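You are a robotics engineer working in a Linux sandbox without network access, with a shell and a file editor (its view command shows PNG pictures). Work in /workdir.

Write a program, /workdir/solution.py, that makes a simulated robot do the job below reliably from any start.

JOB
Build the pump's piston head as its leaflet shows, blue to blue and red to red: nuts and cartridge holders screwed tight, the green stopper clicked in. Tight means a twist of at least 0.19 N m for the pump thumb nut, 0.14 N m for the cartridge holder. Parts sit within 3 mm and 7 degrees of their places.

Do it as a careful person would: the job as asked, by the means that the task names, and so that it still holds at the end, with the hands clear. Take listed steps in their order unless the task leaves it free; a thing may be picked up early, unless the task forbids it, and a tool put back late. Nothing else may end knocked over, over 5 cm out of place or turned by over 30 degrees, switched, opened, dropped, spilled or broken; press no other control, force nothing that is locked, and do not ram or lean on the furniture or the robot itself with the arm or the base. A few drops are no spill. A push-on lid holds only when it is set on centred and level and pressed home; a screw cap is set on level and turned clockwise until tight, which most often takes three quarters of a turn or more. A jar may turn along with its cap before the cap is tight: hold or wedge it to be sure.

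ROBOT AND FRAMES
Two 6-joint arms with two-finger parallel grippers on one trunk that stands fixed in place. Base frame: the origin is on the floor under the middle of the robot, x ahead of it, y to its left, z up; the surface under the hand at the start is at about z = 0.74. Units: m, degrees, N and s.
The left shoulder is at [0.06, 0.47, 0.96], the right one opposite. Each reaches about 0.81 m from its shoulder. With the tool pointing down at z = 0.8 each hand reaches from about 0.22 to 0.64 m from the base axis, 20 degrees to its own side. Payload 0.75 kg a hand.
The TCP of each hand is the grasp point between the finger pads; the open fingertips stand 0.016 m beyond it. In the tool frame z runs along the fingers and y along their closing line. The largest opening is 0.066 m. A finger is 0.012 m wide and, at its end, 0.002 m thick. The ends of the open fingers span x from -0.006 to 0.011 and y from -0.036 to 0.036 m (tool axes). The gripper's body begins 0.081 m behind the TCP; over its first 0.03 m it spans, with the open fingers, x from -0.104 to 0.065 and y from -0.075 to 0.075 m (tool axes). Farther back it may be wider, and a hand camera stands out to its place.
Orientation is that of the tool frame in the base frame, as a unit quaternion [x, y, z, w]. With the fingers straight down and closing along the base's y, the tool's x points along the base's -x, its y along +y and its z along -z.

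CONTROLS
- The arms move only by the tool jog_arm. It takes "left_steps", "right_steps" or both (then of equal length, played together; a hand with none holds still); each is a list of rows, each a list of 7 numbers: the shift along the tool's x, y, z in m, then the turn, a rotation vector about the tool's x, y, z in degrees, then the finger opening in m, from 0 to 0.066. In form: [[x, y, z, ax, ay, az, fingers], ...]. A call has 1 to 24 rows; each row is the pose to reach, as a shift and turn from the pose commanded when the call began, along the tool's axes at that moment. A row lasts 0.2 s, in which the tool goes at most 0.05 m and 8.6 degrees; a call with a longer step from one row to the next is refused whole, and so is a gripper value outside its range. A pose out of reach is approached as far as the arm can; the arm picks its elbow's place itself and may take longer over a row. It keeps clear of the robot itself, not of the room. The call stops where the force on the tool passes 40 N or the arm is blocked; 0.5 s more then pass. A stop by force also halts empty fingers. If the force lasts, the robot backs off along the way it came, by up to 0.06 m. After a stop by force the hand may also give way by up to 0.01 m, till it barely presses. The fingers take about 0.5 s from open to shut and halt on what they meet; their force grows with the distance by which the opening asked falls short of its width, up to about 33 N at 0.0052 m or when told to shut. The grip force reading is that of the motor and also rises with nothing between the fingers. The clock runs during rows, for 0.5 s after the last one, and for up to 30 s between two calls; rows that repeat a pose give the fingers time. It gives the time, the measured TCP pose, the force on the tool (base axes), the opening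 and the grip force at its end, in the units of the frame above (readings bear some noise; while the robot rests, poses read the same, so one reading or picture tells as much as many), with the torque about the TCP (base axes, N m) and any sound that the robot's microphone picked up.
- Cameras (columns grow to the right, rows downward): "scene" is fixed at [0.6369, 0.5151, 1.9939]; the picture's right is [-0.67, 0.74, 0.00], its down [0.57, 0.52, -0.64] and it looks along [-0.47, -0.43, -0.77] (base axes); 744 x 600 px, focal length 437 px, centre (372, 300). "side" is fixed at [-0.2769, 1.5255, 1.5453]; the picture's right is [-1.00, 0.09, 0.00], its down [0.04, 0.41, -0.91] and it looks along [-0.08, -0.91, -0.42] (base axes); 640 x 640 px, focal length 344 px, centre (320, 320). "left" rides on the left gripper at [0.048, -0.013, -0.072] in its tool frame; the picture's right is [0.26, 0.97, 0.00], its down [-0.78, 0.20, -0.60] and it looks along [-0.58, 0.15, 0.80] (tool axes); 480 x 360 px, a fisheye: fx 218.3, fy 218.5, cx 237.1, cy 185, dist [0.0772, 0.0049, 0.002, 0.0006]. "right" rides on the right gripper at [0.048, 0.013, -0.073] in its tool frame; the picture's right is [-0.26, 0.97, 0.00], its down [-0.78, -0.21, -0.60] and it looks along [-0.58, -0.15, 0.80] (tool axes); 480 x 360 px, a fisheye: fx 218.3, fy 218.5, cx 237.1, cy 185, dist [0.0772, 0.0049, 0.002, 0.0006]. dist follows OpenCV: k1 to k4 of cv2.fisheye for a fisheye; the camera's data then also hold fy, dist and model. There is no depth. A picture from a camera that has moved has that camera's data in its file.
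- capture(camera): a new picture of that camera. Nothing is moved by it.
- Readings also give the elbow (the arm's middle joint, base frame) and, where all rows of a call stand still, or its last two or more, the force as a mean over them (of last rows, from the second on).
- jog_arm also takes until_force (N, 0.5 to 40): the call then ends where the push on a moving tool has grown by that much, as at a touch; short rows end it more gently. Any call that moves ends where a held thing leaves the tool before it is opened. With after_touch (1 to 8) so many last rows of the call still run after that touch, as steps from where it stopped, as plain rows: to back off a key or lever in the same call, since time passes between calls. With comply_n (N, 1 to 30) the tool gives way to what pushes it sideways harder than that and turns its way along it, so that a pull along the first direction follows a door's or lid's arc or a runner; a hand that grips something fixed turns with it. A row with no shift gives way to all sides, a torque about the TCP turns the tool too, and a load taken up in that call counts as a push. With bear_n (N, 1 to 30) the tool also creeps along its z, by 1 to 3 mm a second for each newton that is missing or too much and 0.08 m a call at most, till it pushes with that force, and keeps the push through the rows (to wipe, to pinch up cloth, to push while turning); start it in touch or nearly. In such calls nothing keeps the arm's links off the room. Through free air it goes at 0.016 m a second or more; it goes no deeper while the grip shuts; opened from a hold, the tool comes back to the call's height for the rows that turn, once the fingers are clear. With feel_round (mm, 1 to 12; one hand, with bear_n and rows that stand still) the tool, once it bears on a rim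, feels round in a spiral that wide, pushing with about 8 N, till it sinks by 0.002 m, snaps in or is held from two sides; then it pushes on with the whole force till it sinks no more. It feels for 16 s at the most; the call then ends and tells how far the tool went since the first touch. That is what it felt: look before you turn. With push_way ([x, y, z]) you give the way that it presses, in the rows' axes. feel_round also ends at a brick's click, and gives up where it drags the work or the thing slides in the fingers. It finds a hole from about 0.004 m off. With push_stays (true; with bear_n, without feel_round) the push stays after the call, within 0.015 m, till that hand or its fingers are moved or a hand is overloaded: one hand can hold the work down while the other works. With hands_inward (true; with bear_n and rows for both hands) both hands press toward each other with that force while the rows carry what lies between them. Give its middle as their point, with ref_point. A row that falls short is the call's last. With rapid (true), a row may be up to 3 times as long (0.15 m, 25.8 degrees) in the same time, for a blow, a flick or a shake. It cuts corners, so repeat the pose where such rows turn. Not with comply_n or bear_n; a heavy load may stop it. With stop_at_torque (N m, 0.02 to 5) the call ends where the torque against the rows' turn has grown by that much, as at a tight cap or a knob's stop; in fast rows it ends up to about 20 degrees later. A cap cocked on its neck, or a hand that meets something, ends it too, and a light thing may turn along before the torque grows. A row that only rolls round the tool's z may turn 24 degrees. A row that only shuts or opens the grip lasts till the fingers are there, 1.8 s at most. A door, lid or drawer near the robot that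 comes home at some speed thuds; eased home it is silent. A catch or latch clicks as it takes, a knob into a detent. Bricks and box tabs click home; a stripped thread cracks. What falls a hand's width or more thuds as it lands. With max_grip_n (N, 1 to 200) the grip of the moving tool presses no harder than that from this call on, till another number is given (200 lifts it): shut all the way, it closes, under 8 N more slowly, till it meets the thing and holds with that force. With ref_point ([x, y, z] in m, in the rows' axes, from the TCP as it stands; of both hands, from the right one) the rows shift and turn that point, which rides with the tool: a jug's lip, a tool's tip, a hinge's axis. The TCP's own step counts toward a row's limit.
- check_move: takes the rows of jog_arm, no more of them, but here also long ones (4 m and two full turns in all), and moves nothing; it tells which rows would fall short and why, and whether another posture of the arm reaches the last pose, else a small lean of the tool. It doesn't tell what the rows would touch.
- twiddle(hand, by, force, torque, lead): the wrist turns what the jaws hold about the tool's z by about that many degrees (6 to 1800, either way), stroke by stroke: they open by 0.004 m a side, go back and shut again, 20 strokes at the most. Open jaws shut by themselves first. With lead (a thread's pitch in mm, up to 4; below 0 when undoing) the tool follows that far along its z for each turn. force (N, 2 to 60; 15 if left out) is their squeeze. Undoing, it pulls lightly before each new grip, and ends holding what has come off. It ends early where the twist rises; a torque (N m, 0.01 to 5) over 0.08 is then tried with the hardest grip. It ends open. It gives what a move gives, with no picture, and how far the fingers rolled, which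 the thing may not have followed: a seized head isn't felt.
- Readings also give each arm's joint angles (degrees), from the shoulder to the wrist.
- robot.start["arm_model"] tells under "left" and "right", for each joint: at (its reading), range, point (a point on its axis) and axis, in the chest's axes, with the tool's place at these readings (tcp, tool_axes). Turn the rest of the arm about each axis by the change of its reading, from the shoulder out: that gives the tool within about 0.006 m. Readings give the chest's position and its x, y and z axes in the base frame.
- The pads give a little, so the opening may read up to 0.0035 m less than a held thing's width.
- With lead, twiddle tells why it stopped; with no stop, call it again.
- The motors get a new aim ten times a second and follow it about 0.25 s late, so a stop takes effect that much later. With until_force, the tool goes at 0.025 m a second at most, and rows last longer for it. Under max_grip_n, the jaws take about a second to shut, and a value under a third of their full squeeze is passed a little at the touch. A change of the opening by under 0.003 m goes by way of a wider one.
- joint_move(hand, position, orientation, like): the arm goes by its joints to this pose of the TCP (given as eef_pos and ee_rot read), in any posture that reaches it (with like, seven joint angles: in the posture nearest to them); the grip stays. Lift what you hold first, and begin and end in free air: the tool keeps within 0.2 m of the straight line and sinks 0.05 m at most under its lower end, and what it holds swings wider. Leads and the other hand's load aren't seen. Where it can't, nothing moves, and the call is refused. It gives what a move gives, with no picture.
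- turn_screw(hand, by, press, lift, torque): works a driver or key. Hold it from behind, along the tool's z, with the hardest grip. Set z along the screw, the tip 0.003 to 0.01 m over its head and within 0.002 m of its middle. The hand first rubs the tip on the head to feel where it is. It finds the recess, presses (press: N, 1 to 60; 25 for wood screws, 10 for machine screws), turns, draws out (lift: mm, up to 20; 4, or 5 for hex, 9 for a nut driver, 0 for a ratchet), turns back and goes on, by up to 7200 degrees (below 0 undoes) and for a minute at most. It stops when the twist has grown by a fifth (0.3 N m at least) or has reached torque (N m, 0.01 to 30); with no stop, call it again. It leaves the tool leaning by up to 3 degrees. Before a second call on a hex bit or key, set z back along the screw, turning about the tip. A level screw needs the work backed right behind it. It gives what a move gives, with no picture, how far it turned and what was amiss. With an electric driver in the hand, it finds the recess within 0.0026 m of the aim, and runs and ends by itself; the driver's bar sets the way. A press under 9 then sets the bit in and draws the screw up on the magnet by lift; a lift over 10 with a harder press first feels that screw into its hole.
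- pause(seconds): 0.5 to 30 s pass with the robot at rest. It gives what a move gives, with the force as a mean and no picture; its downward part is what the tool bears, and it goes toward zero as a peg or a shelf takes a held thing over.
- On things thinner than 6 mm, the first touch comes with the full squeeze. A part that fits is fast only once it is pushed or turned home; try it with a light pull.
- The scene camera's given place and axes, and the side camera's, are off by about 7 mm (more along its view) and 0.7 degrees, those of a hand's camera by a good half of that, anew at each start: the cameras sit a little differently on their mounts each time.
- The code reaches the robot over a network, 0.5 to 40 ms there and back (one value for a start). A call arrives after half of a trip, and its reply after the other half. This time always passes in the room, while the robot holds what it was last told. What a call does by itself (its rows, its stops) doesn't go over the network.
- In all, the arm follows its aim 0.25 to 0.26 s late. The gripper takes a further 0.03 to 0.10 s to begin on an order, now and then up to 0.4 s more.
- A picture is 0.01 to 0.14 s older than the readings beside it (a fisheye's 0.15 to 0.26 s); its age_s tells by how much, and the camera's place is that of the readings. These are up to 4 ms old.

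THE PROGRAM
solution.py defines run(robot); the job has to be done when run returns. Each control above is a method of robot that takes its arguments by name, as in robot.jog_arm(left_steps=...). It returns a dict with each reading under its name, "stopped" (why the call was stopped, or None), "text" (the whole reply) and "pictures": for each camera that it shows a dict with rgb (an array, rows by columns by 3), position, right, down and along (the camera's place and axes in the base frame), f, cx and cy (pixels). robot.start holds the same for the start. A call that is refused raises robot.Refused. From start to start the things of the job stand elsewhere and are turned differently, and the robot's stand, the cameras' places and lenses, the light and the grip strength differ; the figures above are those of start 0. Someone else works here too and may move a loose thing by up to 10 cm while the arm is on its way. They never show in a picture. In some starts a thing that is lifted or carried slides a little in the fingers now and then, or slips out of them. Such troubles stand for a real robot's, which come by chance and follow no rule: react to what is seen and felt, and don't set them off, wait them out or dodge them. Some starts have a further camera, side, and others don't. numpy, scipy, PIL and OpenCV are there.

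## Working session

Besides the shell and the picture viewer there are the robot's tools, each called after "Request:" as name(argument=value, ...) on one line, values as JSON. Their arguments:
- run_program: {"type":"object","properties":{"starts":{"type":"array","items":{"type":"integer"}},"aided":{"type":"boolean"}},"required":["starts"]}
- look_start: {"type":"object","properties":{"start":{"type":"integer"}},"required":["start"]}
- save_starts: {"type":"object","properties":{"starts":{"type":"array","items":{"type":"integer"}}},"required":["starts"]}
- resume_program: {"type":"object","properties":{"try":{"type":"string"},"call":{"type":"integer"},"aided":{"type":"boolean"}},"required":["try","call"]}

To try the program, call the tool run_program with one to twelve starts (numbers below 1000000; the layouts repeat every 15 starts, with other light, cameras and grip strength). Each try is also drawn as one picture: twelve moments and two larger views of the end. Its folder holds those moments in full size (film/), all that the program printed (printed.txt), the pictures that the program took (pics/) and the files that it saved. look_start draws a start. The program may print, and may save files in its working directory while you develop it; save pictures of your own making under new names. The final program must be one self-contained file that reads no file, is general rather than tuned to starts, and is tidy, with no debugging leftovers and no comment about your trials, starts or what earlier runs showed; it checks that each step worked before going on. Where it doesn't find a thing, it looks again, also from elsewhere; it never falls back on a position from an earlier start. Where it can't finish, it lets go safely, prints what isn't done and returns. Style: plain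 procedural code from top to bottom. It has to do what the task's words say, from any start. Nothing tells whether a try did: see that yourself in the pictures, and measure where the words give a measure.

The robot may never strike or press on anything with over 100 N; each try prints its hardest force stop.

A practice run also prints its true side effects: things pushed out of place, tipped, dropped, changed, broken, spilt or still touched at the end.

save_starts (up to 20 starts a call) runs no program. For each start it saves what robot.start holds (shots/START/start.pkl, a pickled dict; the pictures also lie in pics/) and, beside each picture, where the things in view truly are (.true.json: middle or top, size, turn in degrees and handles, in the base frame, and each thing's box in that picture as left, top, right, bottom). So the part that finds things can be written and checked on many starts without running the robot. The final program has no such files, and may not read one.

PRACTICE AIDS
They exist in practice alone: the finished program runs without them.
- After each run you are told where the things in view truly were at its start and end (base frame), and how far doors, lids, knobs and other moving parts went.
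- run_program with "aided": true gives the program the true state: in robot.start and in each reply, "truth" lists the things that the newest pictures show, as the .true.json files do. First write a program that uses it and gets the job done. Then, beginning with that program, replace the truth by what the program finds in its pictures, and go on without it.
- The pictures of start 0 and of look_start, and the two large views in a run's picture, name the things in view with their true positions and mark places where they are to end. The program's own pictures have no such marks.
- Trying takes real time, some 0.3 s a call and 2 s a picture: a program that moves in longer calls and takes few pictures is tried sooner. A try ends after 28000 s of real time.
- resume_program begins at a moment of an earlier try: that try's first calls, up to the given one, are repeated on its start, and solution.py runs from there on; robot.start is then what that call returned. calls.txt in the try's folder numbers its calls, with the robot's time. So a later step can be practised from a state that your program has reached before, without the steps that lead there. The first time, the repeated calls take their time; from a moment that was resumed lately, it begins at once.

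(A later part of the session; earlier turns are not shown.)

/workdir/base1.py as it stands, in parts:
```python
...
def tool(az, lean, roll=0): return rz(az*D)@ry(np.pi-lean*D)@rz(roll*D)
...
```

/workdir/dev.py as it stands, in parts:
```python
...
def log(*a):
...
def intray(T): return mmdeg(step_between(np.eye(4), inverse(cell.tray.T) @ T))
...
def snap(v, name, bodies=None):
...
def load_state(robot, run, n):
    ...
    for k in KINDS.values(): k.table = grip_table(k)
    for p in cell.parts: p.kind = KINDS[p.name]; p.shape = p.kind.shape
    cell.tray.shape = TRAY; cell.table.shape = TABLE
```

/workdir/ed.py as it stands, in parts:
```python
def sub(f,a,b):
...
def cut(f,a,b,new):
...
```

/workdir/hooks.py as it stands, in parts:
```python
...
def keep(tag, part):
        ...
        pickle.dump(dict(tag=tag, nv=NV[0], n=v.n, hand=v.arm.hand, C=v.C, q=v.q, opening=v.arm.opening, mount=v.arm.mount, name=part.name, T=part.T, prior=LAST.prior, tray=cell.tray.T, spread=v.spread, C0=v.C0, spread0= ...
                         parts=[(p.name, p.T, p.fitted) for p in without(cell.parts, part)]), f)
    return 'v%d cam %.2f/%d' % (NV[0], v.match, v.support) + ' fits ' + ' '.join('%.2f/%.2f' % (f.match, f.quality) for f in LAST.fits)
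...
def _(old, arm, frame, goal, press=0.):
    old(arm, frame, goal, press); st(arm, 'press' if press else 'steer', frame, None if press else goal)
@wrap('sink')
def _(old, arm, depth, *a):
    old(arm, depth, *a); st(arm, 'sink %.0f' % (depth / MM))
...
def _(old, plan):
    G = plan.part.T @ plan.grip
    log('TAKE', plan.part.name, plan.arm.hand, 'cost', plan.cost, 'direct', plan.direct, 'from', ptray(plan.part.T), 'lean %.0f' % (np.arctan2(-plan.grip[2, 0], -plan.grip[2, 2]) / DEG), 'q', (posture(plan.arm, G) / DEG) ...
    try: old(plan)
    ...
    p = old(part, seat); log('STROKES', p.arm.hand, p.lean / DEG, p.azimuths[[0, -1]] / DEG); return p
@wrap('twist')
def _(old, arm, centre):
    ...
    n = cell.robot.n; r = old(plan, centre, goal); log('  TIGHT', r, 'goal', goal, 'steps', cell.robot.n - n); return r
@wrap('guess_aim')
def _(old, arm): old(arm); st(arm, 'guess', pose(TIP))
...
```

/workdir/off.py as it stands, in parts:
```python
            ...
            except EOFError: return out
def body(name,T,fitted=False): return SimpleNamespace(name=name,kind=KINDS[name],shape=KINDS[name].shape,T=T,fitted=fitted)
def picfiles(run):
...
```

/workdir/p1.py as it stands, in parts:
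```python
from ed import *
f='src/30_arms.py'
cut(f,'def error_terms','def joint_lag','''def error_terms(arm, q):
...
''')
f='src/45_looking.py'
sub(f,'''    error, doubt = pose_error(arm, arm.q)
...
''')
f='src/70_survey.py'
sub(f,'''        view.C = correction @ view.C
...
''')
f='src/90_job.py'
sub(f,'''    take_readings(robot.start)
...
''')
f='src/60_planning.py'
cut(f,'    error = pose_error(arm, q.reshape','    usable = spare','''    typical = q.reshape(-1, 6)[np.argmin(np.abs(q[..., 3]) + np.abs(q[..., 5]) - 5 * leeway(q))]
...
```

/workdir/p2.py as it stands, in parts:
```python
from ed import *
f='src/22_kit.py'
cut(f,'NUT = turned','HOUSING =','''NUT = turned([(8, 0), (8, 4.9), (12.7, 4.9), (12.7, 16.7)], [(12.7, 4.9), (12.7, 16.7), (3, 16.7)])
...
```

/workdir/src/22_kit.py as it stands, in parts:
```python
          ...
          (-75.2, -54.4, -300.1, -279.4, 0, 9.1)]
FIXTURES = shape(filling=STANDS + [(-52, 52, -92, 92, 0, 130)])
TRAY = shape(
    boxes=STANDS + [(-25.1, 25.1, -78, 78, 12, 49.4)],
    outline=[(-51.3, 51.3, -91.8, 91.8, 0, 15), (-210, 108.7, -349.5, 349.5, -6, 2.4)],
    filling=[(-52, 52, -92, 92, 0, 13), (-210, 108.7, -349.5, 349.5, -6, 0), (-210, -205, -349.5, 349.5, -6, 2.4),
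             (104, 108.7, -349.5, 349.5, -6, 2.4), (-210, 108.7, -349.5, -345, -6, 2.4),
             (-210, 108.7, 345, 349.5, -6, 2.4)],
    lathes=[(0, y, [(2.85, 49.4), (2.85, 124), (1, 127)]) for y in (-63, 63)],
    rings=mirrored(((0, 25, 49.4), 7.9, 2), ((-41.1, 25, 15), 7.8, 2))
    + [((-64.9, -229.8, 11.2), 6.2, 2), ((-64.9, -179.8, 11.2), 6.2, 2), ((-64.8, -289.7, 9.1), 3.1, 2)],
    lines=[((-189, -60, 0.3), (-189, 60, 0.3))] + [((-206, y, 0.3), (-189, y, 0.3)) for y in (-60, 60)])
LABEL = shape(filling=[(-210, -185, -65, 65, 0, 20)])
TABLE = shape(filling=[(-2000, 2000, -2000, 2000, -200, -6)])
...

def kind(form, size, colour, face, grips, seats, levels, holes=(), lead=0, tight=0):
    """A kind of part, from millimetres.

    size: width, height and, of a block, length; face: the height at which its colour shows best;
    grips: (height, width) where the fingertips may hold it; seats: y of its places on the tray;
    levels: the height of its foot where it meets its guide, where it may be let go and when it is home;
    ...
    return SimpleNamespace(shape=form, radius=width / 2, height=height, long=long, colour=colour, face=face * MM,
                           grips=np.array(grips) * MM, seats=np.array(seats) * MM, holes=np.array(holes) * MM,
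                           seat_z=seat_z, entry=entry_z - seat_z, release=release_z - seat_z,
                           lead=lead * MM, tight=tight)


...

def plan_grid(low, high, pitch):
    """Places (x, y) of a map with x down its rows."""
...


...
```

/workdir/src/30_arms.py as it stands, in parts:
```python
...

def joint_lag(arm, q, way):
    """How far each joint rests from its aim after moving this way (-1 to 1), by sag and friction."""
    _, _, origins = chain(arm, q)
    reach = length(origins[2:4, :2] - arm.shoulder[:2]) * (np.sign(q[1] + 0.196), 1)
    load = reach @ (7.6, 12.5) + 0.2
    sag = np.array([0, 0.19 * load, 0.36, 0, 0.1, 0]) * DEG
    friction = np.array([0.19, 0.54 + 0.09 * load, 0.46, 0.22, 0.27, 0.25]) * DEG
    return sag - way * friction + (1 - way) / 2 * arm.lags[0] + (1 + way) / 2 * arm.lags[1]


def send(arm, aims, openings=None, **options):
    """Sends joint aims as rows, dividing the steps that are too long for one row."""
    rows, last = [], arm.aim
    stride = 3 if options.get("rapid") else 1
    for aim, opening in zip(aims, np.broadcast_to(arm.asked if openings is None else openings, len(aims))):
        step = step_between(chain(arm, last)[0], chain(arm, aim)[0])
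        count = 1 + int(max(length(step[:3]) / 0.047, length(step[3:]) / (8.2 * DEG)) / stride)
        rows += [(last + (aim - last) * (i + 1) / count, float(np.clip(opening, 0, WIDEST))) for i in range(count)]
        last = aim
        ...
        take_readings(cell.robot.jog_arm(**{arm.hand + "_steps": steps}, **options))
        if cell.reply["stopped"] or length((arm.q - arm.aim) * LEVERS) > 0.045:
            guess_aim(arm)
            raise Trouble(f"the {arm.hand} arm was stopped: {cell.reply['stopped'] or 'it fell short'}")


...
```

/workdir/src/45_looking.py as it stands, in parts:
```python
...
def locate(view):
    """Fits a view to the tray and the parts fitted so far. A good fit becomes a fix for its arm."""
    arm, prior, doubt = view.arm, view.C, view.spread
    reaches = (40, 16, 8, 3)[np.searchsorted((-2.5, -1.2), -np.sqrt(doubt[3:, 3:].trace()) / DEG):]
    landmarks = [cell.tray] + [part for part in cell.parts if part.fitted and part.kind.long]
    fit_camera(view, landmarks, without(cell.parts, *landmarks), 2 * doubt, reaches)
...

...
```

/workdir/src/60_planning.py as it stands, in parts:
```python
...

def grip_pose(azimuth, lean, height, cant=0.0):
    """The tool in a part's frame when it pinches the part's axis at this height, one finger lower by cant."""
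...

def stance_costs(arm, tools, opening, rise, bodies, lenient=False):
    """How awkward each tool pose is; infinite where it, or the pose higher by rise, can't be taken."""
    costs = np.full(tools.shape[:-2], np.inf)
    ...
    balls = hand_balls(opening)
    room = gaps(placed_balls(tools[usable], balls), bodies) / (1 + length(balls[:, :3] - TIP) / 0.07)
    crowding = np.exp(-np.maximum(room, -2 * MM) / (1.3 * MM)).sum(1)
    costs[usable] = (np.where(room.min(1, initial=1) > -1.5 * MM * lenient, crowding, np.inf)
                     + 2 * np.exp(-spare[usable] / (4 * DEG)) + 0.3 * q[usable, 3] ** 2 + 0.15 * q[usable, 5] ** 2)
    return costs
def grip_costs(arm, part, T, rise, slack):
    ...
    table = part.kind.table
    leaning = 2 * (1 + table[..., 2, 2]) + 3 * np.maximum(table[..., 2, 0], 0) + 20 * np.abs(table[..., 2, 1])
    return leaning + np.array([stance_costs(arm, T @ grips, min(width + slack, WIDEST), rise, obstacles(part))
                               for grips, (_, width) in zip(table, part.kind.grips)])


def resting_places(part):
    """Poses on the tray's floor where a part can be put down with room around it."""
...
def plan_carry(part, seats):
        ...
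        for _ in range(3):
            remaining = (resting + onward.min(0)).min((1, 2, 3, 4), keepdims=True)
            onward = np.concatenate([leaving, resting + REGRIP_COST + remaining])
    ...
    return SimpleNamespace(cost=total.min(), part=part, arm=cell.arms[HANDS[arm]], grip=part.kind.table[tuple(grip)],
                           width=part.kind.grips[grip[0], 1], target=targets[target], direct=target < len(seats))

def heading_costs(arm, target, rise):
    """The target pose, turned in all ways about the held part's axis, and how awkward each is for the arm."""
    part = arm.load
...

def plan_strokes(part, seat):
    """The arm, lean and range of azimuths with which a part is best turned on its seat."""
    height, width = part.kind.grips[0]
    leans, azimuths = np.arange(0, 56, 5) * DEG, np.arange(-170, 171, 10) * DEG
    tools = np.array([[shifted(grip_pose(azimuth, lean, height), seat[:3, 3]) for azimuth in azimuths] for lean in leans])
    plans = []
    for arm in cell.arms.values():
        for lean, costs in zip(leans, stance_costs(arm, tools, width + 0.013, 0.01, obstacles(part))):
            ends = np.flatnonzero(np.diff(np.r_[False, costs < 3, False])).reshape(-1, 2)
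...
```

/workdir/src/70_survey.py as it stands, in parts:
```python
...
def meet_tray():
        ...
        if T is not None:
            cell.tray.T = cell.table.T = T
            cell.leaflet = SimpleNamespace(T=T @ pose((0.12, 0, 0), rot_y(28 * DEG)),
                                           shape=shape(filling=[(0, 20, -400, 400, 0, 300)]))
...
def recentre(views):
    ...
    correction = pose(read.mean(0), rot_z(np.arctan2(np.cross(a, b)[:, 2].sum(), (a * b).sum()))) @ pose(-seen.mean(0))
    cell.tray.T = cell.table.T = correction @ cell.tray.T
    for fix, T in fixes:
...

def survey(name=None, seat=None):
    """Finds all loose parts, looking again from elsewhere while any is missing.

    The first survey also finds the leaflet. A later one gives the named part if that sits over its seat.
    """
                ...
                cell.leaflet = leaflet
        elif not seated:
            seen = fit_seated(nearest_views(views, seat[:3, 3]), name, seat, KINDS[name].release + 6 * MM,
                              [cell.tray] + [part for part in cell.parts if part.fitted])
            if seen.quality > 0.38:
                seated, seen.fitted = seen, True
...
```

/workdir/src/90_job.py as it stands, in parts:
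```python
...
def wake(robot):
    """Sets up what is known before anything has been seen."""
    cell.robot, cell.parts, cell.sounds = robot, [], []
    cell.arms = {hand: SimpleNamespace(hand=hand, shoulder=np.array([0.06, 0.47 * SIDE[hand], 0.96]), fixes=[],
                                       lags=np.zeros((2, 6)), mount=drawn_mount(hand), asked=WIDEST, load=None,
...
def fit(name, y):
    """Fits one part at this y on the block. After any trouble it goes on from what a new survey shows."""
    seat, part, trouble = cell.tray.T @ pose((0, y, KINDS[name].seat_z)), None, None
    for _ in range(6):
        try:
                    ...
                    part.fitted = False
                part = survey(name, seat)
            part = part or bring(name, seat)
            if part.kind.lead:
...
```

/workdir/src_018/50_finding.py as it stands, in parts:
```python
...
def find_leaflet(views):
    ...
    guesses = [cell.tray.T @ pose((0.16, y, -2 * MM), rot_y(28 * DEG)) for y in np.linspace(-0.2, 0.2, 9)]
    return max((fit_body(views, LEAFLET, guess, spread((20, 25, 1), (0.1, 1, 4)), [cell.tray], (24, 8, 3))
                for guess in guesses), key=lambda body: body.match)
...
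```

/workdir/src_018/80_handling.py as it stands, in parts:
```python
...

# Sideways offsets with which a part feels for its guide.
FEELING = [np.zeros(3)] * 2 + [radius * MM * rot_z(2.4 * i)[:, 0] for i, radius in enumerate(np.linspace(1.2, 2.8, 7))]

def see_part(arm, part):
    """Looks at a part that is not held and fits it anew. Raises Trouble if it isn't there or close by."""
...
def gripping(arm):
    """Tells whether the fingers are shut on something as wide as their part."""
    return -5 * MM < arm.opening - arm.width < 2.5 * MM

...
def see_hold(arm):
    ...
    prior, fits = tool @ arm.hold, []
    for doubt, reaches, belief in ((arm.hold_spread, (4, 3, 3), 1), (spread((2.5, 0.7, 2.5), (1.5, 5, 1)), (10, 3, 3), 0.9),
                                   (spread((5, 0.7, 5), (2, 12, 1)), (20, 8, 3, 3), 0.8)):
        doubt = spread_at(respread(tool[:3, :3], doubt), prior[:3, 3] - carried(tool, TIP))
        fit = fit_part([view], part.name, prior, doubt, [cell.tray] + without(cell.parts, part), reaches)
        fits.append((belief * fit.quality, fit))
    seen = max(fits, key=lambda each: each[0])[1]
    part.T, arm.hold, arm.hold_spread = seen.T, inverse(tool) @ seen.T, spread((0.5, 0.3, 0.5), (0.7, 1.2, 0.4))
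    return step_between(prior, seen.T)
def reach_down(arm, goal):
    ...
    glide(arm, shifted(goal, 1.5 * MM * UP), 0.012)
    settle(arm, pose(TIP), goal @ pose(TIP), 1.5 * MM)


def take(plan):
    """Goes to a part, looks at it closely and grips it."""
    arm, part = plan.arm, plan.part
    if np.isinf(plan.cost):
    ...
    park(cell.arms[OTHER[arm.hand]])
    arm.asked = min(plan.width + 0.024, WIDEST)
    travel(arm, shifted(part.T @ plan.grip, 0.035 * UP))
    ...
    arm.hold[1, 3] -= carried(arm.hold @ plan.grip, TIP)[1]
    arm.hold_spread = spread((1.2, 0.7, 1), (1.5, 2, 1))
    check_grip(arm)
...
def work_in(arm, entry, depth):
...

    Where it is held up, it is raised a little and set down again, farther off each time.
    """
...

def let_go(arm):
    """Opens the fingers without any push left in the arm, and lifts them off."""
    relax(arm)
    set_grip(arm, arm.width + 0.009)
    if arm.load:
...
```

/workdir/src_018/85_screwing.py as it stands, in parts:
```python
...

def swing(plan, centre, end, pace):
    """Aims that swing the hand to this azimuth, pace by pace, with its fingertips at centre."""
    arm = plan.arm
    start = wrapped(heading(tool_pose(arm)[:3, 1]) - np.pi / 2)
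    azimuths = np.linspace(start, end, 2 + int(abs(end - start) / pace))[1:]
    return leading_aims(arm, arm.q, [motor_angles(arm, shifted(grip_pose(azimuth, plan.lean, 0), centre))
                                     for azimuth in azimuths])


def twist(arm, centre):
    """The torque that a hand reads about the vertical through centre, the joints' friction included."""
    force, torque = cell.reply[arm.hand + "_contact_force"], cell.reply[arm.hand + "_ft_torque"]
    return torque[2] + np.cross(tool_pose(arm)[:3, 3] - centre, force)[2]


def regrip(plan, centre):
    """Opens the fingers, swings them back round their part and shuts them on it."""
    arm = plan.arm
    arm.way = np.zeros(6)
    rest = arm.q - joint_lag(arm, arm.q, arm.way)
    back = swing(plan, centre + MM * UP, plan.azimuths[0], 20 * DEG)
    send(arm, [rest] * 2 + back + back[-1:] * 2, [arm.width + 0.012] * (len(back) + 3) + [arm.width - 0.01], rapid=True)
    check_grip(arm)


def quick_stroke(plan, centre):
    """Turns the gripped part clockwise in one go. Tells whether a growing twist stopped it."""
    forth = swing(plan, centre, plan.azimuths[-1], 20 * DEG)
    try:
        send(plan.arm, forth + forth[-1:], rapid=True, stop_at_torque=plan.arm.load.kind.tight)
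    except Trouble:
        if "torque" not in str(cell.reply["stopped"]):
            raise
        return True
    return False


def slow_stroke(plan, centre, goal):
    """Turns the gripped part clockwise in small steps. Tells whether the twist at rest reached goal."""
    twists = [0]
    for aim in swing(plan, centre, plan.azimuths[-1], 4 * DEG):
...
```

View /workdir/v/a.png

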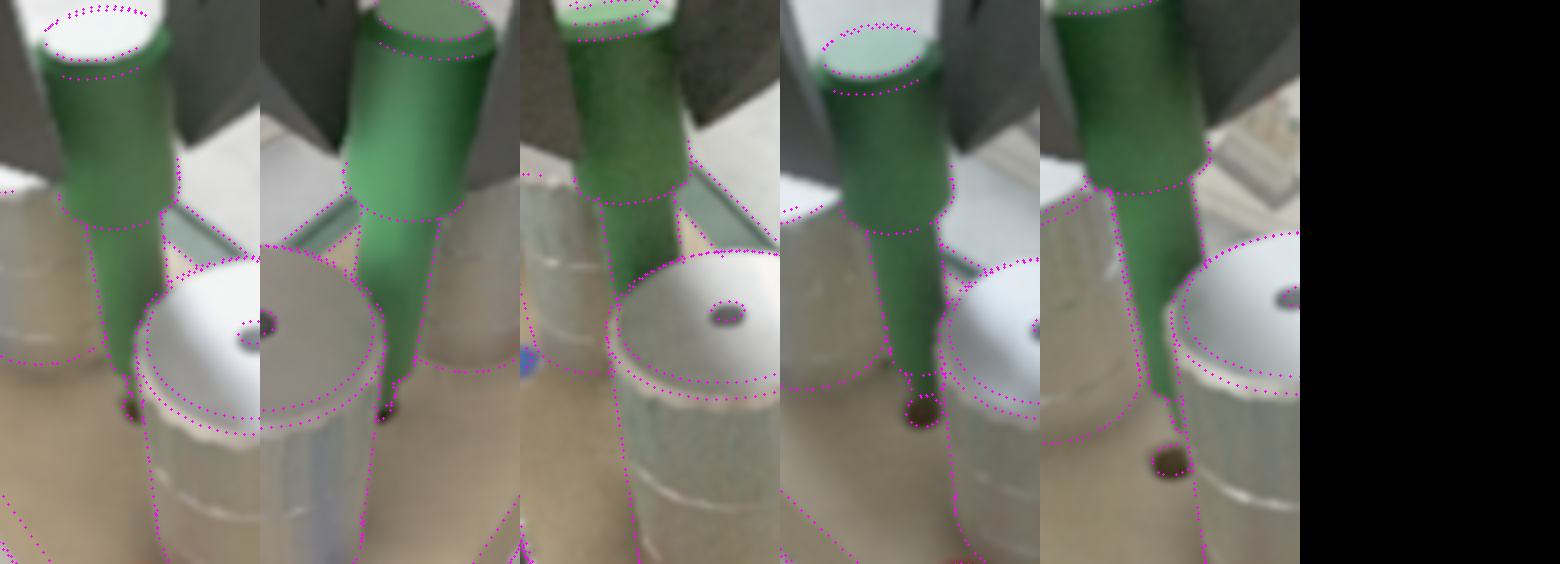

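```bash
cd /workdir && cat > p3.py <<'EOF'
from ed import *
f='src/30_arms.py'
sub(f,'''def joint_lag(arm, q, way):
    """How far each joint rests from its aim after moving this way (-1 to 1), by sag and friction."""
    _, _, origins = chain(arm, q)
    reach = length(origins[2:4, :2] - arm.shoulder[:2]) * (np.sign(q[1] + 0.196), 1)
    load = reach @ (7.6, 12.5) + 0.2
    sag = np.array([0, 0.19 * load, 0.36, 0, 0.1, 0]) * DEG
''','''def outreach(q):
    """How far the elbow and the wrist stand out from the shoulder, seen from above."""
    elbow = UPPER_ARM[0] * np.cos(q[..., 1]) + UPPER_ARM[2] * np.sin(q[..., 1])
    return elbow, elbow + FOREARM * np.sin(q[..., 1] + q[..., 2])


def holds_block(arm):
    return bool(arm.load and arm.load.kind.long)


def joint_lag(arm, q, way):
    """How far each joint rests from its aim after moving this way (-1 to 1), by sag and friction."""
    load = np.dot(outreach(q), (7.6, 12.5)) + 0.2
    sag = np.array([0, 0.19 * load, 0.36, 0, 0.1, 0]) * DEG * (1.35 if holds_block(arm) else 1)
''')
sub(f,'''    """Sends joint aims as rows, dividing the steps that are too long for one row."""
''','''    """Sends joint aims as rows, dividing the steps that are too long for one row.

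    With a block at arm's length the shoulder is near its limit, and rises only if it is led slowly.
    """
''')
sub(f,'''        rows += [(last''','''        if holds_block(arm):
            count += int(max(last[1] - aim[1], 0) / np.interp(outreach(last)[1], (0.5, 0.57), (2.5 * DEG, 0.2 * DEG)))
        rows += [(last''')
sub(f,'''        if cell.reply["stopped"] or length((arm.q - arm.aim) * LEVERS) > 0.045:
            guess_aim(arm)
            raise Trouble(f"the {arm.hand} arm was stopped: {cell.reply['stopped'] or 'it fell short'}")
''','''        if cell.reply["stopped"]:
            guess_aim(arm)
            raise Trouble(f"a move was {cell.reply['stopped']}")
        if length((arm.q - arm.aim) * LEVERS) > 0.06:
            arm.aim_known = False
            raise Trouble(f"the {arm.hand} arm does not follow")
''')

f='src/22_kit.py'
cut(f,'FIXTURES = ','LABEL =','''FIXTURES = shape(filling=STANDS + [(-52, 52, -92, 92, 0, 130)])
TRAY = shape(
    boxes=STANDS, outline=[(-210, 108.7, -349.5, 349.5, -6, 2.4)],
    filling=[(-210, 108.7, -349.5, 349.5, -6, 0), (-210, -205, -349.5, 349.5, -6, 2.4),
             (104, 108.7, -349.5, 349.5, -6, 2.4), (-210, 108.7, -349.5, -345, -6, 2.4),
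             (-210, 108.7, 345, 349.5, -6, 2.4)],
    rings=[((-64.9, -229.8, 11.2), 6.2, 2), ((-64.9, -179.8, 11.2), 6.2, 2), ((-64.8, -289.7, 9.1), 3.1, 2)],
    lines=[((-189, -60, 0.3), (-189, 60, 0.3))] + [((-206, y, 0.3), (-189, y, 0.3)) for y in (-60, 60)])
DRIVE = shape(boxes=[(-25.1, 25.1, -78, 78, 12, 49.4)], outline=[(-51.3, 51.3, -91.8, 91.8, 0, 15)],
              filling=[(-52, 52, -92, 92, 0, 13)], lathes=[(0, y, [(2.85, 49.4), (2.85, 124), (1, 127)]) for y in (-63, 63)],
              rings=mirrored(((0, 25, 49.4), 7.9, 2), ((-41.1, 25, 15), 7.8, 2)))
''')
sub(f,"seats: y of its places on the tray;","seats: y of its places on the drive block;")

f='src/45_looking.py'
sub(f,'''"""Fits a view to the tray and the parts fitted so far.''','''"""Fits a view to the tray and the pump's blocks.''')
sub(f,'if part.fitted and part.kind.long]','if part.fitted and len(part.shape.boxes)]')

f='src/50_finding.py'
sub(f,'''(0.1, 1, 4)), [cell.tray], (24, 8, 3))''','''(0.1, 1, 4)), [cell.drive], (24, 8, 3))''')

f='src/60_planning.py'
cut(f,'def grip_pose','def stance_costs','''def grip_pose(azimuth, lean, point):
    """The tool's pose when its fingertips pinch this point."""
    axes = hand_axes(azimuth, lean)
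    return pose(point - axes @ TIP, axes)


def grip_table(kind):
    """All grips in a part's frame, by lean and azimuth. A block may also be gripped off its middle."""
    leans = (np.arange(-45, 66, 5) if kind.long else np.arange(-60, 91, 5)) * DEG
    azimuths, offsets = ((-90, 90), range(-40, 41, 10)) if kind.long else (range(-180, 180, 10), [0])
    return np.array([[grip_pose(azimuth * DEG, lean, (0, offset * MM, kind.grip_height))
                      for azimuth in azimuths for offset in offsets] for lean in leans])


''')
sub(f,'def stance_costs(arm, tools, opening, rise, bodies, lenient=False):\n    """How awkward each tool pose is;','def stance_costs(arm, tools, opening, rise, part, lenient=False):\n    """How awkward each tool pose is for handling a part;')
sub(f,'''infinite where it, or the pose higher by rise, can't be taken."""''','''infinite where it, or one higher by rise, can't be taken."""''')
sub(f,'''balls), bodies) / (1 + length''','''balls), obstacles(part)) / (1 + length''')
sub(f,'''    costs[usable] = (np.where(room.min(1, initial=1) > -1.5 * MM * lenient, crowding, np.inf)
''','''    stretch = (2.5 if part.kind.long else 0.7) * np.exp((outreach(q[usable])[1] - 0.58) / 0.02)
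    costs[usable] = (np.where(room.min(1, initial=1) > -1.5 * MM * lenient, crowding, np.inf) + stretch
''')
cut(f,'    leaning = 2 *','def resting_places','''    leaning = 2 * (1 + table[..., 2, 2]) + 3 * np.maximum(table[..., 2, 0], 0)
    unbalance = np.abs(table[..., 1, :3] @ TIP + table[..., 1, 3]) / (3 * MM)
    return leaning + unbalance + stance_costs(arm, T @ table, min(part.kind.grip_width + slack, WIDEST), rise, part)


''')
sub(f,'min((1, 2, 3, 4), keepdims','min((1, 2, 3), keepdims')
sub(f,'width=part.kind.grips[grip[0], 1], ','')
cut(f,'''    """The target pose, turned in all''','def plan_strokes','''    """The target pose, turned in all ways about the held part's axis, and how awkward each is for arm and camera."""
    part = arm.load
    turns = [0] if part.kind.long else np.arange(0, 360, 5) * DEG
    targets = np.array([target @ pose(axes=rot_z(turn)) for turn in turns])
    tools = targets @ inverse(arm.hold)
    costs = stance_costs(arm, tools, arm.opening + 0.008, rise, part, lenient=True)
    foot = carried(target, [rot_z(turn) @ (9 * MM, 0, 9 * MM) for turn in turns])
    for index in np.flatnonzero(costs < costs.min() + 6):
        costs[index] += 6 * hidden((tools[index] @ arm.mount)[:3, 3], foot, without(cell.parts, part)).mean()
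    return targets, costs


''')
sub(f,'''    height, width = part.kind.grips[0]
''','''    centre = carried(seat, part.kind.grip_height * UP)
''')
sub(f,'shifted(grip_pose(azimuth, lean, height), seat[:3, 3]) for','grip_pose(azimuth, lean, centre) for')
sub(f,'width + 0.013, 0.01, obstacles(part))','part.kind.grip_width + 0.013, 0.01, part)')

f='src/22_kit.py'
import re
s=open(f).read(); s=re.sub(r'\[(\([\d.]+, \d+\))\], \(',r'\1, (',s); open(f,'w').write(s)
sub(f,'face, grips, seats','face, grip, seats')
sub(f,'grips: (height, width) where the fingertips may hold it','grip: height and width where the fingertips hold it')
sub(f,'''grips=np.array(grips) * MM, seats=np.array(seats) * MM, holes=np.array(holes) * MM,
''','''grip_height=grip[0] * MM, grip_width=grip[1] * MM, seats=np.array(seats) * MM,
''')
sub(f,'lead=lead * MM, tight','holes=np.array(holes) * MM, lead=lead * MM, tight')

f='src/70_survey.py'
sub(f,'cell.tray.T = cell.table.T = T\n','cell.tray.T = cell.table.T = cell.drive.T = T\n')
sub(f,'cell.tray.T = cell.table.T = correction','cell.tray.T = cell.table.T = cell.drive.T = correction')
sub(f,'def survey(name=None, seat=None):','''def refit_drive(views):
    """The drive block stands loose on the tray. If it has slid, all that is fitted has gone with it."""
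    seen = fit_body(nearest_views(views, cell.drive.T[:3, 3]), DRIVE, cell.drive.T, spread((6, 6, 0.1), (0.05, 0.05, 4)),
                    without(cell.parts, cell.drive), (24, 8, 3, 3))
    slide = seen.T @ inverse(cell.drive.T)
    if seen.match > 0.5 and length(step_between(cell.drive.T, seen.T) / np.repeat((1.5 * MM, DEG), 3)) > 1:
        for part in cell.parts:
            if part.fitted:
                part.T = slide @ part.T


def survey(name=None, y=None):''')
sub(f,'gives the named part if that sits over its seat.','gives the named part if that sits over its seat at y.')
sub(f,'''        elif not seated:
''','''        elif not seated:
            refit_drive(views)
            seat = seat_pose(name, y)
''')
sub('src/22_kit.py','def plan_grid','''def seat_pose(name, y):
    return cell.drive.T @ pose((0, y, KINDS[name].seat_z))


def plan_grid''')

f='src/90_job.py'
sub(f,'cell.robot, cell.parts, cell.sounds = robot, [], []\n','''cell.drive = SimpleNamespace(name="drive block", T=np.eye(4), shape=DRIVE, fitted=True)
    cell.robot, cell.parts, cell.sounds = robot, [cell.drive], []
''')
sub(f,'seat, part, trouble = cell.tray.T @ pose((0, y, KINDS[name].seat_z)), None, None\n    for _ in range(6):','part, trouble = None, None\n    for _ in range(8):')
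sub(f,'''survey(name, seat)
''','''survey(name, y)
            seat = seat_pose(name, y)
''')
sub(f,'at this y on the block.','at this y on the drive block.')

f='src/80_handling.py'
cut(f,'# Sideways offsets','def see_part','''# Offsets with which a part feels for its guide: away from the camera, which it judges worst, and sideways.
FEELING = np.array([(0, 0), (0, 0), (-1.3, 0), (1.3, 0), (-0.5, 1.2), (-0.5, -1.2), (-2.6, 0), (2.6, 0)]) * MM


''')
sub(f,'''(spread((2.5, 0.7, 2.5), (1.5, 5, 1)), (10, 3, 3), 0.9)''','''(spread((2.5, 0.7, 2.5), (3, 5, 1)), (10, 3, 3), 0.9)''')
sub(f,'(spread((5, 0.7, 5), (2, 12, 1))','(spread((5, 0.7, 5), (3, 12, 1))')
sub(f,'spread((0.5, 0.3, 0.5), (0.7, 1.2, 0.4))','spread((0.5, 0.3, 0.5), (1, 1.5, 0.4))')
sub(f,'''    settle(arm, pose(TIP), goal @ pose(TIP), 1.5 * MM)
''','''    if (tool_pose(arm) - goal)[2, 3] > 10 * MM:
        raise Trouble(f"the {arm.hand} hand is held up")
    settle(arm, pose(TIP), goal @ pose(TIP), 1.5 * MM)
''')
sub(f,'arm, part = plan.arm, plan.part','arm, part, width = plan.arm, plan.part, plan.part.kind.grip_width')
s=open(f).read().replace('plan.width','width'); open(f,'w').write(s)
cut(f,'    Where it is held up, it is raised','def let_go','''    Where it is held up, it is raised a little, looked at and set down again, farther off each time.
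    Once it is in the guide's chamfer, a harder push centres it.
    """
    away = rot_z(heading((entry - tool_pose(arm) @ arm.mount)[:3, 3]))[:, :2]
    for attempt, offset in enumerate(FEELING):
        place, stalls = shifted(entry, away @ offset), 0
        if attempt:
            hover = shifted(place, (held_height(arm, entry) + 3 * MM) * UP)
            glide(arm, shifted(hover, 2 * MM * UP) @ inverse(arm.hold), free=False)
            see_hold(arm)
            if tilt(arm.load.T) > 7 * DEG:
                break
            settle(arm, arm.hold, hover, 0.8 * MM)
        reached = -held_height(arm, entry)
        while stalls < 2 + (reached > 1.8 * MM):
            if reached > 4.5 * MM and not stalls:
                sink(arm, min(depth - reached + 3 * MM, 6 * MM + reached / 3))
            else:
                steer(arm, arm.hold, place, press=(5 + 3 * stalls * (reached > 1.8 * MM)) * MM)
            check_grip(arm)
            before, reached = reached, -held_height(arm, entry)
            if reached > depth - 1.5 * MM or clicked():
                return reached
            stalls = 0 if reached > before + 0.8 * MM else stalls + 1
        if reached > max(depth - 2.5 * MM, 5 * MM):
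            break
    return reached


''')

f='src/85_screwing.py'
cut(f,'def swing',None,'''def swing(plan, centre, end, pace):
    """Aims that swing the hand to this azimuth, with its fingertips at centre and the wrist going slowly."""
    arm = plan.arm
    start = wrapped(heading(tool_pose(arm)[:3, 1]) - np.pi / 2)
    count = abs(end - start) * max(1 / pace, HAND * np.sin(plan.lean) / 0.018)
    return leading_aims(arm, arm.q, [motor_angles(arm, grip_pose(azimuth, plan.lean, centre))
                                     for azimuth in np.linspace(start, end, 2 + int(count))[1:]])


def regrip(plan, centre):
    """Opens the fingers, swings them back round their part and shuts them on it."""
    arm = plan.arm
    arm.way = np.zeros(6)
    rest = arm.q - joint_lag(arm, arm.q, arm.way)
    back = swing(plan, centre + MM * UP, plan.azimuths[0], 20 * DEG)
    send(arm, [rest] * 2 + back + back[-1:] * 2, [arm.width + 0.012] * (len(back) + 3) + [arm.width - 0.01], rapid=True)
    check_grip(arm)


def stroke(plan, centre, pace, twist):
    """Grips the part anew and turns it clockwise, by pace in each row. Tells whether this twist stopped it."""
    regrip(plan, centre)
    forth = swing(plan, centre, plan.azimuths[-1], pace)[:23]
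    try:
        send(plan.arm, forth + forth[-1:], rapid=True, stop_at_torque=twist)
    except Trouble:
        if "torque" not in str(cell.reply["stopped"]):
            raise
        return True
    return False


def screw_down(part, seat):
    """Runs a part down its thread with quick strokes, then tightens it slowly.

    It is tightened beyond the twist that is asked for, as far as the fingers hold on it.
    """
    plan = plan_strokes(part, seat)
    arm, kind = plan.arm, part.kind
    advance = kind.lead * (plan.azimuths[0] - plan.azimuths[-1]) / (2 * np.pi)
    home = carried(seat, kind.grip_height * UP)
    middle = grip_pose(plan.azimuths.mean(), plan.lean, home)
    park(cell.arms[OTHER[arm.hand]])
    tight = False
    for _ in range(10):
        arm.asked, arm.width = kind.grip_width + 0.016, kind.grip_width
        travel(arm, shifted(middle, 0.04 * UP))
        see_seated(arm, part, seat)
        gap = max((part.T - seat)[2, 3], 0)
        if tight and gap < 2 * MM:
            return
        reach_down(arm, shifted(middle, gap * UP))
        arm.load, arm.hold = part, inverse(tool_pose(arm)) @ part.T
        for count in range(int((gap + 1.5 * MM) / advance)):
            centre = home + max(gap - count * advance, 0) * UP
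            tight = stroke(plan, centre, 16 * DEG, kind.tight) and any(
                stroke(plan, centre, 2.5 * DEG, kind.tight + margin) for margin in (0.1, 0.06, 0.02))
            if tight or length((carried(tool_pose(arm), TIP) - centre)[:2]) > 4 * MM:
                break
        arm.load = None
        set_grip(arm, kind.grip_width + 0.012)
        if not arm.aim_known:
            guess_aim(arm)
        lift(arm, 0.03)
    raise Trouble(f"the {part.name} does not get tight")
''')

f='hooks.py'
cut(f,"@wrap('twist')","@wrap('guess_aim')",'''@wrap('stroke')
def _(old, plan, centre, pace, twist):
    r = old(plan, centre, pace, twist); arm = plan.arm; T = tool_pose(arm); F = np.array(cell.reply[arm.hand + '_contact_force']); tz = cell.reply[arm.hand + '_ft_torque'][2]
    log('   stroke', 'slow' if pace < 5 * DEG else 'quick', twist, r, 'tw', tz + np.cross(T[:3, 3] - centre, F)[2], 'off', (carried(T, TIP) - centre) / MM, 'turned %.0f' % (wrapped(plan.azimuths[0] - heading(T[:3, 1]) + np.pi / 2) / DEG), 'F', F, 'w %.1f' % (arm.opening / MM)); return r
@wrap('regrip')
def _(old, plan, centre):
    old(plan, centre); log('    regrip', (carried(tool_pose(plan.arm), TIP) - centre) / MM, np.array(cell.reply[plan.arm.hand + '_contact_force']))
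@wrap('refit_drive')
def _(old, views): old(views); log('DRIVE', intray(cell.drive.T))
''')
sub(f,"'q', (posture(plan.arm, G)","'off %.0f' % (carried(plan.grip, TIP)[1] / MM), 'q', (posture(plan.arm, G)")
sub(f,"for p in without(cell.parts, part)]), f)","for p in without(cell.parts, part)]), f)")
sub('dev.py',"    for p in cell.parts: p.kind = KINDS[p.name]; p.shape = p.kind.shape\n","""    if not hasattr(cell, 'drive'): cell.drive = SimpleNamespace(name='drive block', T=cell.tray.T, shape=DRIVE, fitted=True); cell.parts.append(cell.drive)
    for p in without(cell.parts, cell.drive): p.kind = KINDS[p.name]; p.shape = p.kind.shape
    for a in cell.arms.values(): weigh_fixes(a)
""")
sub('off.py',"def body(name,T,fitted=False): return SimpleNamespace(name=name,kind=KINDS[name],shape=KINDS[name].shape,","def body(name,T,fitted=False): return SimpleNamespace(name=name,kind=KINDS.get(name),shape=KINDS[name].shape if name in KINDS else DRIVE,")
EOF
python3 p3.py && grep -n "grips\|\.width\b" src/*.py | grep -v "arm.width"; cat t5.py data.py
```

```text
src/60_planning.py:133:    """All grips in a part's frame, by lean and azimuth. A block may also be gripped off its middle."""
src/80_handling.py:62:    """Goes to a part, looks at it closely and grips it."""
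from off import *
for k in KINDS.values(): k.table=grip_table(k)
for n in map(int,sys.argv[1:]):
    fresh(); T=cell.tray.T=pose((*np.array(BASES[n])/1000,.746)); cell.table=SimpleNamespace(T=T,shape=TABLE); cell.parts=truth(n); t0=time.time()
    cell.leaflet=SimpleNamespace(T=T@pose((.14,.03,0),rot_y(28*DEG)),shape=LEAFLET); out=[]
    for name,k in KINDS.items():
        for y in k.seats:
            seat=T@pose((0,y,k.seat_z)); seats=[seat, seat @ pose(axes=rot_z(np.pi))] if name == "wash housing" else [seat]; s=name.split()[-1][:4]+':'
            for i in range(4):
                pl=[plan_carry(p,[shifted(x,k.release*UP) for x in seats]) for p in cell.parts if p.name==name and not p.fitted]
                if not pl: break
                p=min(pl,key=lambda x:x.cost); s+='%s%.0f/%.0f '%(p.arm.hand[0].upper(),np.arctan2(-p.grip[2,0],-p.grip[2,2])/DEG,p.cost)
                p.part.T=p.target
                if p.direct: p.part.T=seat; p.part.fitted=True; break
            if k.lead and pl: z=plan_strokes(p.part,seat); s+='[%s%.0f %.0f..%.0f]'%(z.arm.hand[0].upper(),z.lean/DEG,*z.azimuths[[0,-1]]/DEG)
            out.append(s)
    print(n,'%.0fs'%(time.time()-t0),''.join(out))
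# labelled surveys
from z2 import *
EXTRA.update({2:('stopper',.534,-.05,.746),4:None,7:('stopper',.421,-.236,.746),10:('stopper',.528,-.188,.746),12:('stopper',.404,-.251,.746),14:('stopper',.363,-.194,.746),9:('stopper',.276,-.189,.74)}); EXTRA.pop(4)
SETS=[0,1,3,4,5,6,7,11]+[('014_start15',42),('014_start23',42),('014_start24',42)]+[(f'015_start{n}',42) for n in (17,21,22,25,27,28,29,38)]
def load_set(s):
    if isinstance(s,int):
        views=surveyed(s); n=s; cell.table=SimpleNamespace(T=cell.tray.T,shape=TABLE)
        for v,r in zip(views,recs(s)[4:]): v.raw=r[3]['rgb']
        f=f'/tmp/leaf{s}.pkl'
        if not os.path.exists(f): pickle.dump(find_leaflet(views).T,open(f,'wb'))
        cell.leaflet=SimpleNamespace(T=pickle.load(open(f,'rb')),shape=LEAFLET)
    else: views=stock_views(*s); n=int(s[0].split('start')[1])
    f=f'/workdir/labels/{n}.pkl'; os.makedirs('/workdir/labels',exist_ok=True)
    if not os.path.exists(f):
        if isinstance(s,int): take_stock(views)
        found=cell.parts; out=[]
        tr=truth(n)
        for t in tr:
            c=[p for p in found if p.name==t.name and length(carried(p.T,p.kind.height/2*UP)[:2]-t.T[:2,3])<4*MM]
            out.append(c[0] if c else fit_part(nearest_views(views,t.T[:3,3]),t.name,t.T,spread((2,2,.3),(.2,.2,2)),[cell.tray]))
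        if not any(t.name=='stopper' for t in tr): out+=[p for p in found if p.name=='stopper']
        print('labelled',n,len(out)); pickle.dump([(p.name,p.T) for p in out],open(f,'wb'))
    cell.parts=[body(*p) for p in pickle.load(open(f,'rb'))]
    return n,views
```

```bash
cd /workdir && python3 - <<'EOF'
from ed import *
sub('t5.py',"cell.parts=truth(n);","cell.drive=body('drive block',T,True); cell.parts=truth(n)+[cell.drive];")
sub('t5.py',"s+='%s%.0f/%.0f '%(p.arm.hand[0].upper(),np.arctan2(-p.grip[2,0],-p.grip[2,2])/DEG,p.cost)","s+='%s%.0f/%.0f%s '%(p.arm.hand[0].upper(),np.arctan2(-p.grip[2,0],-p.grip[2,2])/DEG,p.cost,'@%.0f,%.0f'%(carried(p.grip,TIP)[1]/MM,outreach(posture(p.arm,p.part.T@p.grip))[1]/MM) if k.long else '')")
sub('t5.py',"            out.append(s)","            if k.long or (pl and p.cost>8): out.append(s)\n            elif k.lead: out.append(s[s.find('['):])")
EOF
python3 t5.py $(seq 0 14)
```

```text
0 4s hous:L35/3@0,496 head:R40/3@0,492 [L20 20..-110][R20 110..-20][L45 20..-110][R30 100..-10]
1 4s hous:L35/4@0,519 head:R40/3@0,492 [L20 20..-110][R20 110..-20][L45 20..-110][R30 100..-10]
2 7s hous:L30/3@0,520 head:R25/13@0,515 L35/6@0,580 [L15 50..-110][L40 10..-90][L25 30..-100][L35 20..-90]
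3 8s hous:L5/11@0,452 L45/4@0,457 head:R30/12@0,550 L45/4@0,463 [L25 30..-100][R45 90..0][L40 20..-100][L35 0..-80]
4 4s hous:L35/4@0,549 head:R40/3@0,492 [L20 20..-110][R20 110..-20][L45 20..-110][R30 100..-10]
5 4s hous:L55/7@0,535 head:R55/6@0,535 [L45 20..-100][R45 100..-20][L45 10..-90][R40 90..0]
6 9s hous:L-45/inf@-40,605 head:R5/20@0,586 R55/7@0,475 [R50 80..0][R30 90..-30][R45 80..-10][R40 90..-20]
7 5s hous:L35/3@0,510 head:R30/6@0,558 [L20 20..-110]nut:R10/9 [R20 110..-20][L45 20..-110][R30 100..-10]
8 4s hous:L35/4@0,531 head:R40/3@0,492 [L20 20..-110][R20 110..-20][L45 20..-110][R30 100..-10]
9 4s hous:L50/5@0,472 head:R30/2@0,488 [L35 10..-100][R0 170..-120][R45 110..-20][R25 110..-30]
10 3s hous:L55/7@0,535 head:R55/6@0,535 [L45 20..-100][R45 100..-20][L45 10..-90][R40 90..0]
11 8s hous:L15/1@0,489 head:R35/12@0,577 L15/2@0,505 [L0 130..-170][L35 20..-110][L0 120..-170][L20 30..-110]
12 4s hous:L35/4@0,520 head:R40/3@0,492 [L20 20..-110][R20 110..-20][L45 20..-110][R30 100..-10]
13 7s seal:L45/8 seal:L45/8 hous:L30/14@0,563 R45/5@0,549 seal:L45/8 head:R45/4@0,532 [L45 0..-90][R25 100..-30][R40 90..0][R40 100..-20]
14 6s hous:L45/5@0,532 head:R25/12@0,531 L40/4@0,515 [L25 30..-100][R45 90..0][L40 20..-100][L35 0..-80]
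```

```bash
cd /workdir && cat > t6.py <<'EOF'
from off import *
for k in KINDS.values(): k.table=grip_table(k)
fresh(); vars(cell).update(pickle.load(open('runs/018_start51/state_%s.pkl'%sys.argv[1],'rb')))
for p in cell.parts: p.kind=KINDS[p.name]
for a in cell.arms.values(): weigh_fixes(a)
p=[p for p in cell.parts if p.name=='wash housing'][0]; print(intray(p.T),intray(cell.leaflet.T)); a=cell.arms['left']; balls=hand_balls(.064)
for off in (0,20,40,60):
    s=''
    for lean in (25,35,45,55):
        az=-90 if (p.T[:3,:3]@(0,-1,0))[1]<0 else 90
        G=p.T@grip_pose(az*DEG,lean*DEG,(0,-np.sign(az)*off*MM,.015)); q=motor_angles(a,G)
        s+=' | %s r%.0f g%.0f'%((q[1:3]/DEG).round(),length(G[:3,3]-HAND*G[:3,2]-a.shoulder)/MM,gaps(placed_balls(G,balls),obstacles(p)).min()/MM)
    print(off,s)
EOF
python3 t6.py $(grep -B1 "FIT wash housing" runs/018_start51/log.txt | head -1 | awk '{print $3}'); python3 -c "
from off import *
import json
print([ (t['centre'],t['yaw']) for t in json.load(open('shots/6/pics/000_scene.true.json'))['things'] if 'hous' in t['name']])"
```

```text
[  34.77  225.19    0.8     0.79    0.35 -179.65] [128.92  52.23  -1.47  -0.11  28.46   0.26]
0  | [79. 11.] r637 g13 | [81. 11.] r625 g12 | [83. 11.] r617 g12 | [86. 11.] r612 g11
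20  | [79. 11.] r629 g13 | [81. 11.] r618 g12 | [83. 11.] r611 g12 | [86. 11.] r607 g11
40  | [79. 11.] r622 g13 | [81. 11.] r612 g12 | [83. 11.] r605 g12 | [86. 11.] r603 g11
60  | [79. 11.] r615 g13 | [81. 11.] r606 g12 | [83. 11.] r601 g12 | [83. 17.] r599 g11
[([0.64, 0.125, 0.761], -90.0)]
```

```bash
cd /workdir && cat > p4.py <<'EOF'
from ed import *
f='src/60_planning.py'
cut(f,'def grip_pose','def stance_costs','''def grip_pose(azimuth, lean, point, cant=0.0):
    """The tool's pose when its fingertips pinch this point, with one finger lower by cant."""
    axes = hand_axes(azimuth, lean) @ rot_x(cant)
    return pose(point - axes @ TIP, axes)


def grip_table(kind):
    """All grips in a part's frame, by lean and azimuth."""
    leans = (np.arange(-45, 66, 5) if kind.long else np.arange(-60, 91, 5)) * DEG
    azimuths, cants = ((-90, 90), range(-20, 21, 4)) if kind.long else (range(-180, 180, 10), [0])
    return np.array([[grip_pose(azimuth * DEG, lean, kind.grip_height * UP, cant * DEG)
                      for azimuth in azimuths for cant in cants] for lean in leans])


''')
sub(f,'''0], 0)
    unbalance = np.abs(table[..., 1, :3] @ TIP + table[..., 1, 3]) / (3 * MM)
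    return leaning + unbalance + ''','''0], 0) + 25 * np.abs(table[..., 2, 1])
    return leaning + ''')
sub('src/80_handling.py','arm.width < 2.5 * MM','arm.width < (9 if holds_block(arm) else 2.5) * MM')
sub('src/80_handling.py','''as wide as their part."""''','''as wide as their part; a canted block reads wider."""''')
sub('src/80_handling.py','''    set_grip(arm, arm.width + 0.009)''','''    set_grip(arm, max(arm.width, arm.opening) + 0.009)''')
sub('hooks.py',"'off %.0f' % (carried(plan.grip, TIP)[1] / MM)","'cant %.0f' % (plan.grip[2, 1] / DEG)")
sub('t5.py',"carried(p.grip,TIP)[1]/MM","p.grip[2,1]/DEG")
EOF
python3 p4.py; python3 t5.py 2 6 11; grep -B1 "FIT wash housing" runs/018_start51/log.txt | head -1;  grep -n "min(width" src/*.py
```

```text
2 7s hous:L30/3@0,520 head:R25/13@0,515 L35/6@0,580 [L15 50..-110][L40 10..-90][L25 30..-100][L35 20..-90]
6 10s hous:L51/27@8,567 R50/8@-3,537 head:R15/18@0,571 R45/8@-3,525 [R50 80..0][R30 90..-30][R45 80..-10][R40 90..-20]
11 8s hous:L15/1@0,489 head:R35/12@0,577 L15/2@0,505 [L0 130..-170][L35 20..-110][L0 120..-170][L20 30..-110]
 289.7 STATE 219
src/80_handling.py:67:    arm.asked = min(width + 0.024, WIDEST)
src/80_handling.py:70:    arm.asked = min(width + 0.014, WIDEST)
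```

```bash
cd /workdir && cat > p5.py <<'EOF'
from ed import *
sub('src/60_planning.py','25 * np.abs(table[..., 2, 1])','14 * np.sqrt(np.abs(table[..., 2, 1]))')
f='src/80_handling.py'
cut(f,'    for doubt, reaches, belief in ((arm.hold_spread','        fit = fit_part([view], part.name, prior','''    for slid, reaches, belief in ((0, (4, 3, 3), 1), (2.2, (10, 3, 3), 0.9), (5, (20, 8, 3, 3), 0.8)):
        doubt = respread(tool[:3, :3], arm.hold_spread + slid ** 2 * spread((1, 0.15, 1), (0.8, 2.4, 0.3)))
        doubt = spread_at(doubt, prior[:3, 3] - carried(tool, TIP))
''')
sub(f,'spread((1.2, 0.7, 1), (1.5, 2, 1))','spread((1.2, 0.7, 1), (1.5 + abs(plan.grip[2, 1]) / DEG, 2, 1))')
sub('hooks.py',"""None if press else goal)
""","""None if press else goal)
    if press > 5.5 * MM and arm.load.name == 'stopper': snap(hand_view(arm, cell.robot.capture(camera=arm.hand)['pictures'][arm.hand]), 'touch', [])
""")
EOF
python3 p5.py; echo "RESUME=('018_start56',207); STEPS=2" > r.py; python3 build.py dev.py hooks.py r.py
```

```text
1859 lines
```

Request:
resume_program(try="018_start56", call=207)

```text
start 56: the program ran to its end; ended at 468 s after 92 calls; force stops 0; side effects: none; picture: runs/021_start56/film.png
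truly, at the start (base frame, m): pump piston middle [0.44, 0.4, 0.78], turned -90.0 degrees; guide bush middle [0.338, 0.084, 0.752], turned -89.0 degrees; wash seal middle [0.404, 0.292, 0.75], turned -79.0 degrees; piston seal middle [0.276, 0.227, 0.744], turned -8.0 degrees; pump piston middle [0.44, 0.35, 0.78], turned -90.0 degrees; guide bush middle [0.383, 0.429, 0.752], turned -151.0 degrees; wash seal middle [0.353, 0.522, 0.744], turned 174.0 degrees; piston seal middle [0.413, 0.206, 0.75], turned -95.0 degrees; wash housing middle [0.54, 0.325, 0.761], turned -90.0 degrees; pump head middle [0.578, -0.114, 0.767], turned 94.0 degrees; inlet check cartridge middle [0.348, -0.033, 0.762], turned -169.0 degrees; outlet check cartridge middle [0.342, -0.115, 0.762], turned 81.0 degrees; pump thumb nut middle [0.395, -0.213, 0.754], turned -85.0 degrees; cartridge holder middle [0.511, -0.121, 0.765], turned 36.0 degrees; pump thumb nut middle [0.322, 0.175, 0.754], turned -1.0 degrees; cartridge holder middle [0.269, 0.137, 0.759], turned 68.0 degrees
truly, at the end (base frame, m): wash housing middle [0.505, 0.101, 0.811], turned -90.0 degrees; pump head middle [0.505, 0.1, 0.847], turned -90.0 degrees; inlet check cartridge middle [0.348, -0.033, 0.762], turned -169.0 degrees; outlet check cartridge middle [0.342, -0.115, 0.762], turned 81.0 degrees; pump thumb nut middle [0.395, -0.213, 0.754], turned -85.0 degrees; cartridge holder middle [0.511, -0.121, 0.765], turned 36.0 degrees; pump thumb nut middle [0.505, 0.163, 0.868], turned -67.0 degrees; cartridge holder middle [0.269, 0.137, 0.759], turned 68.0 degrees; purge stopper middle [0.313, -0.08, 0.776], turned -54.0 degrees
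The piston head is built.
```

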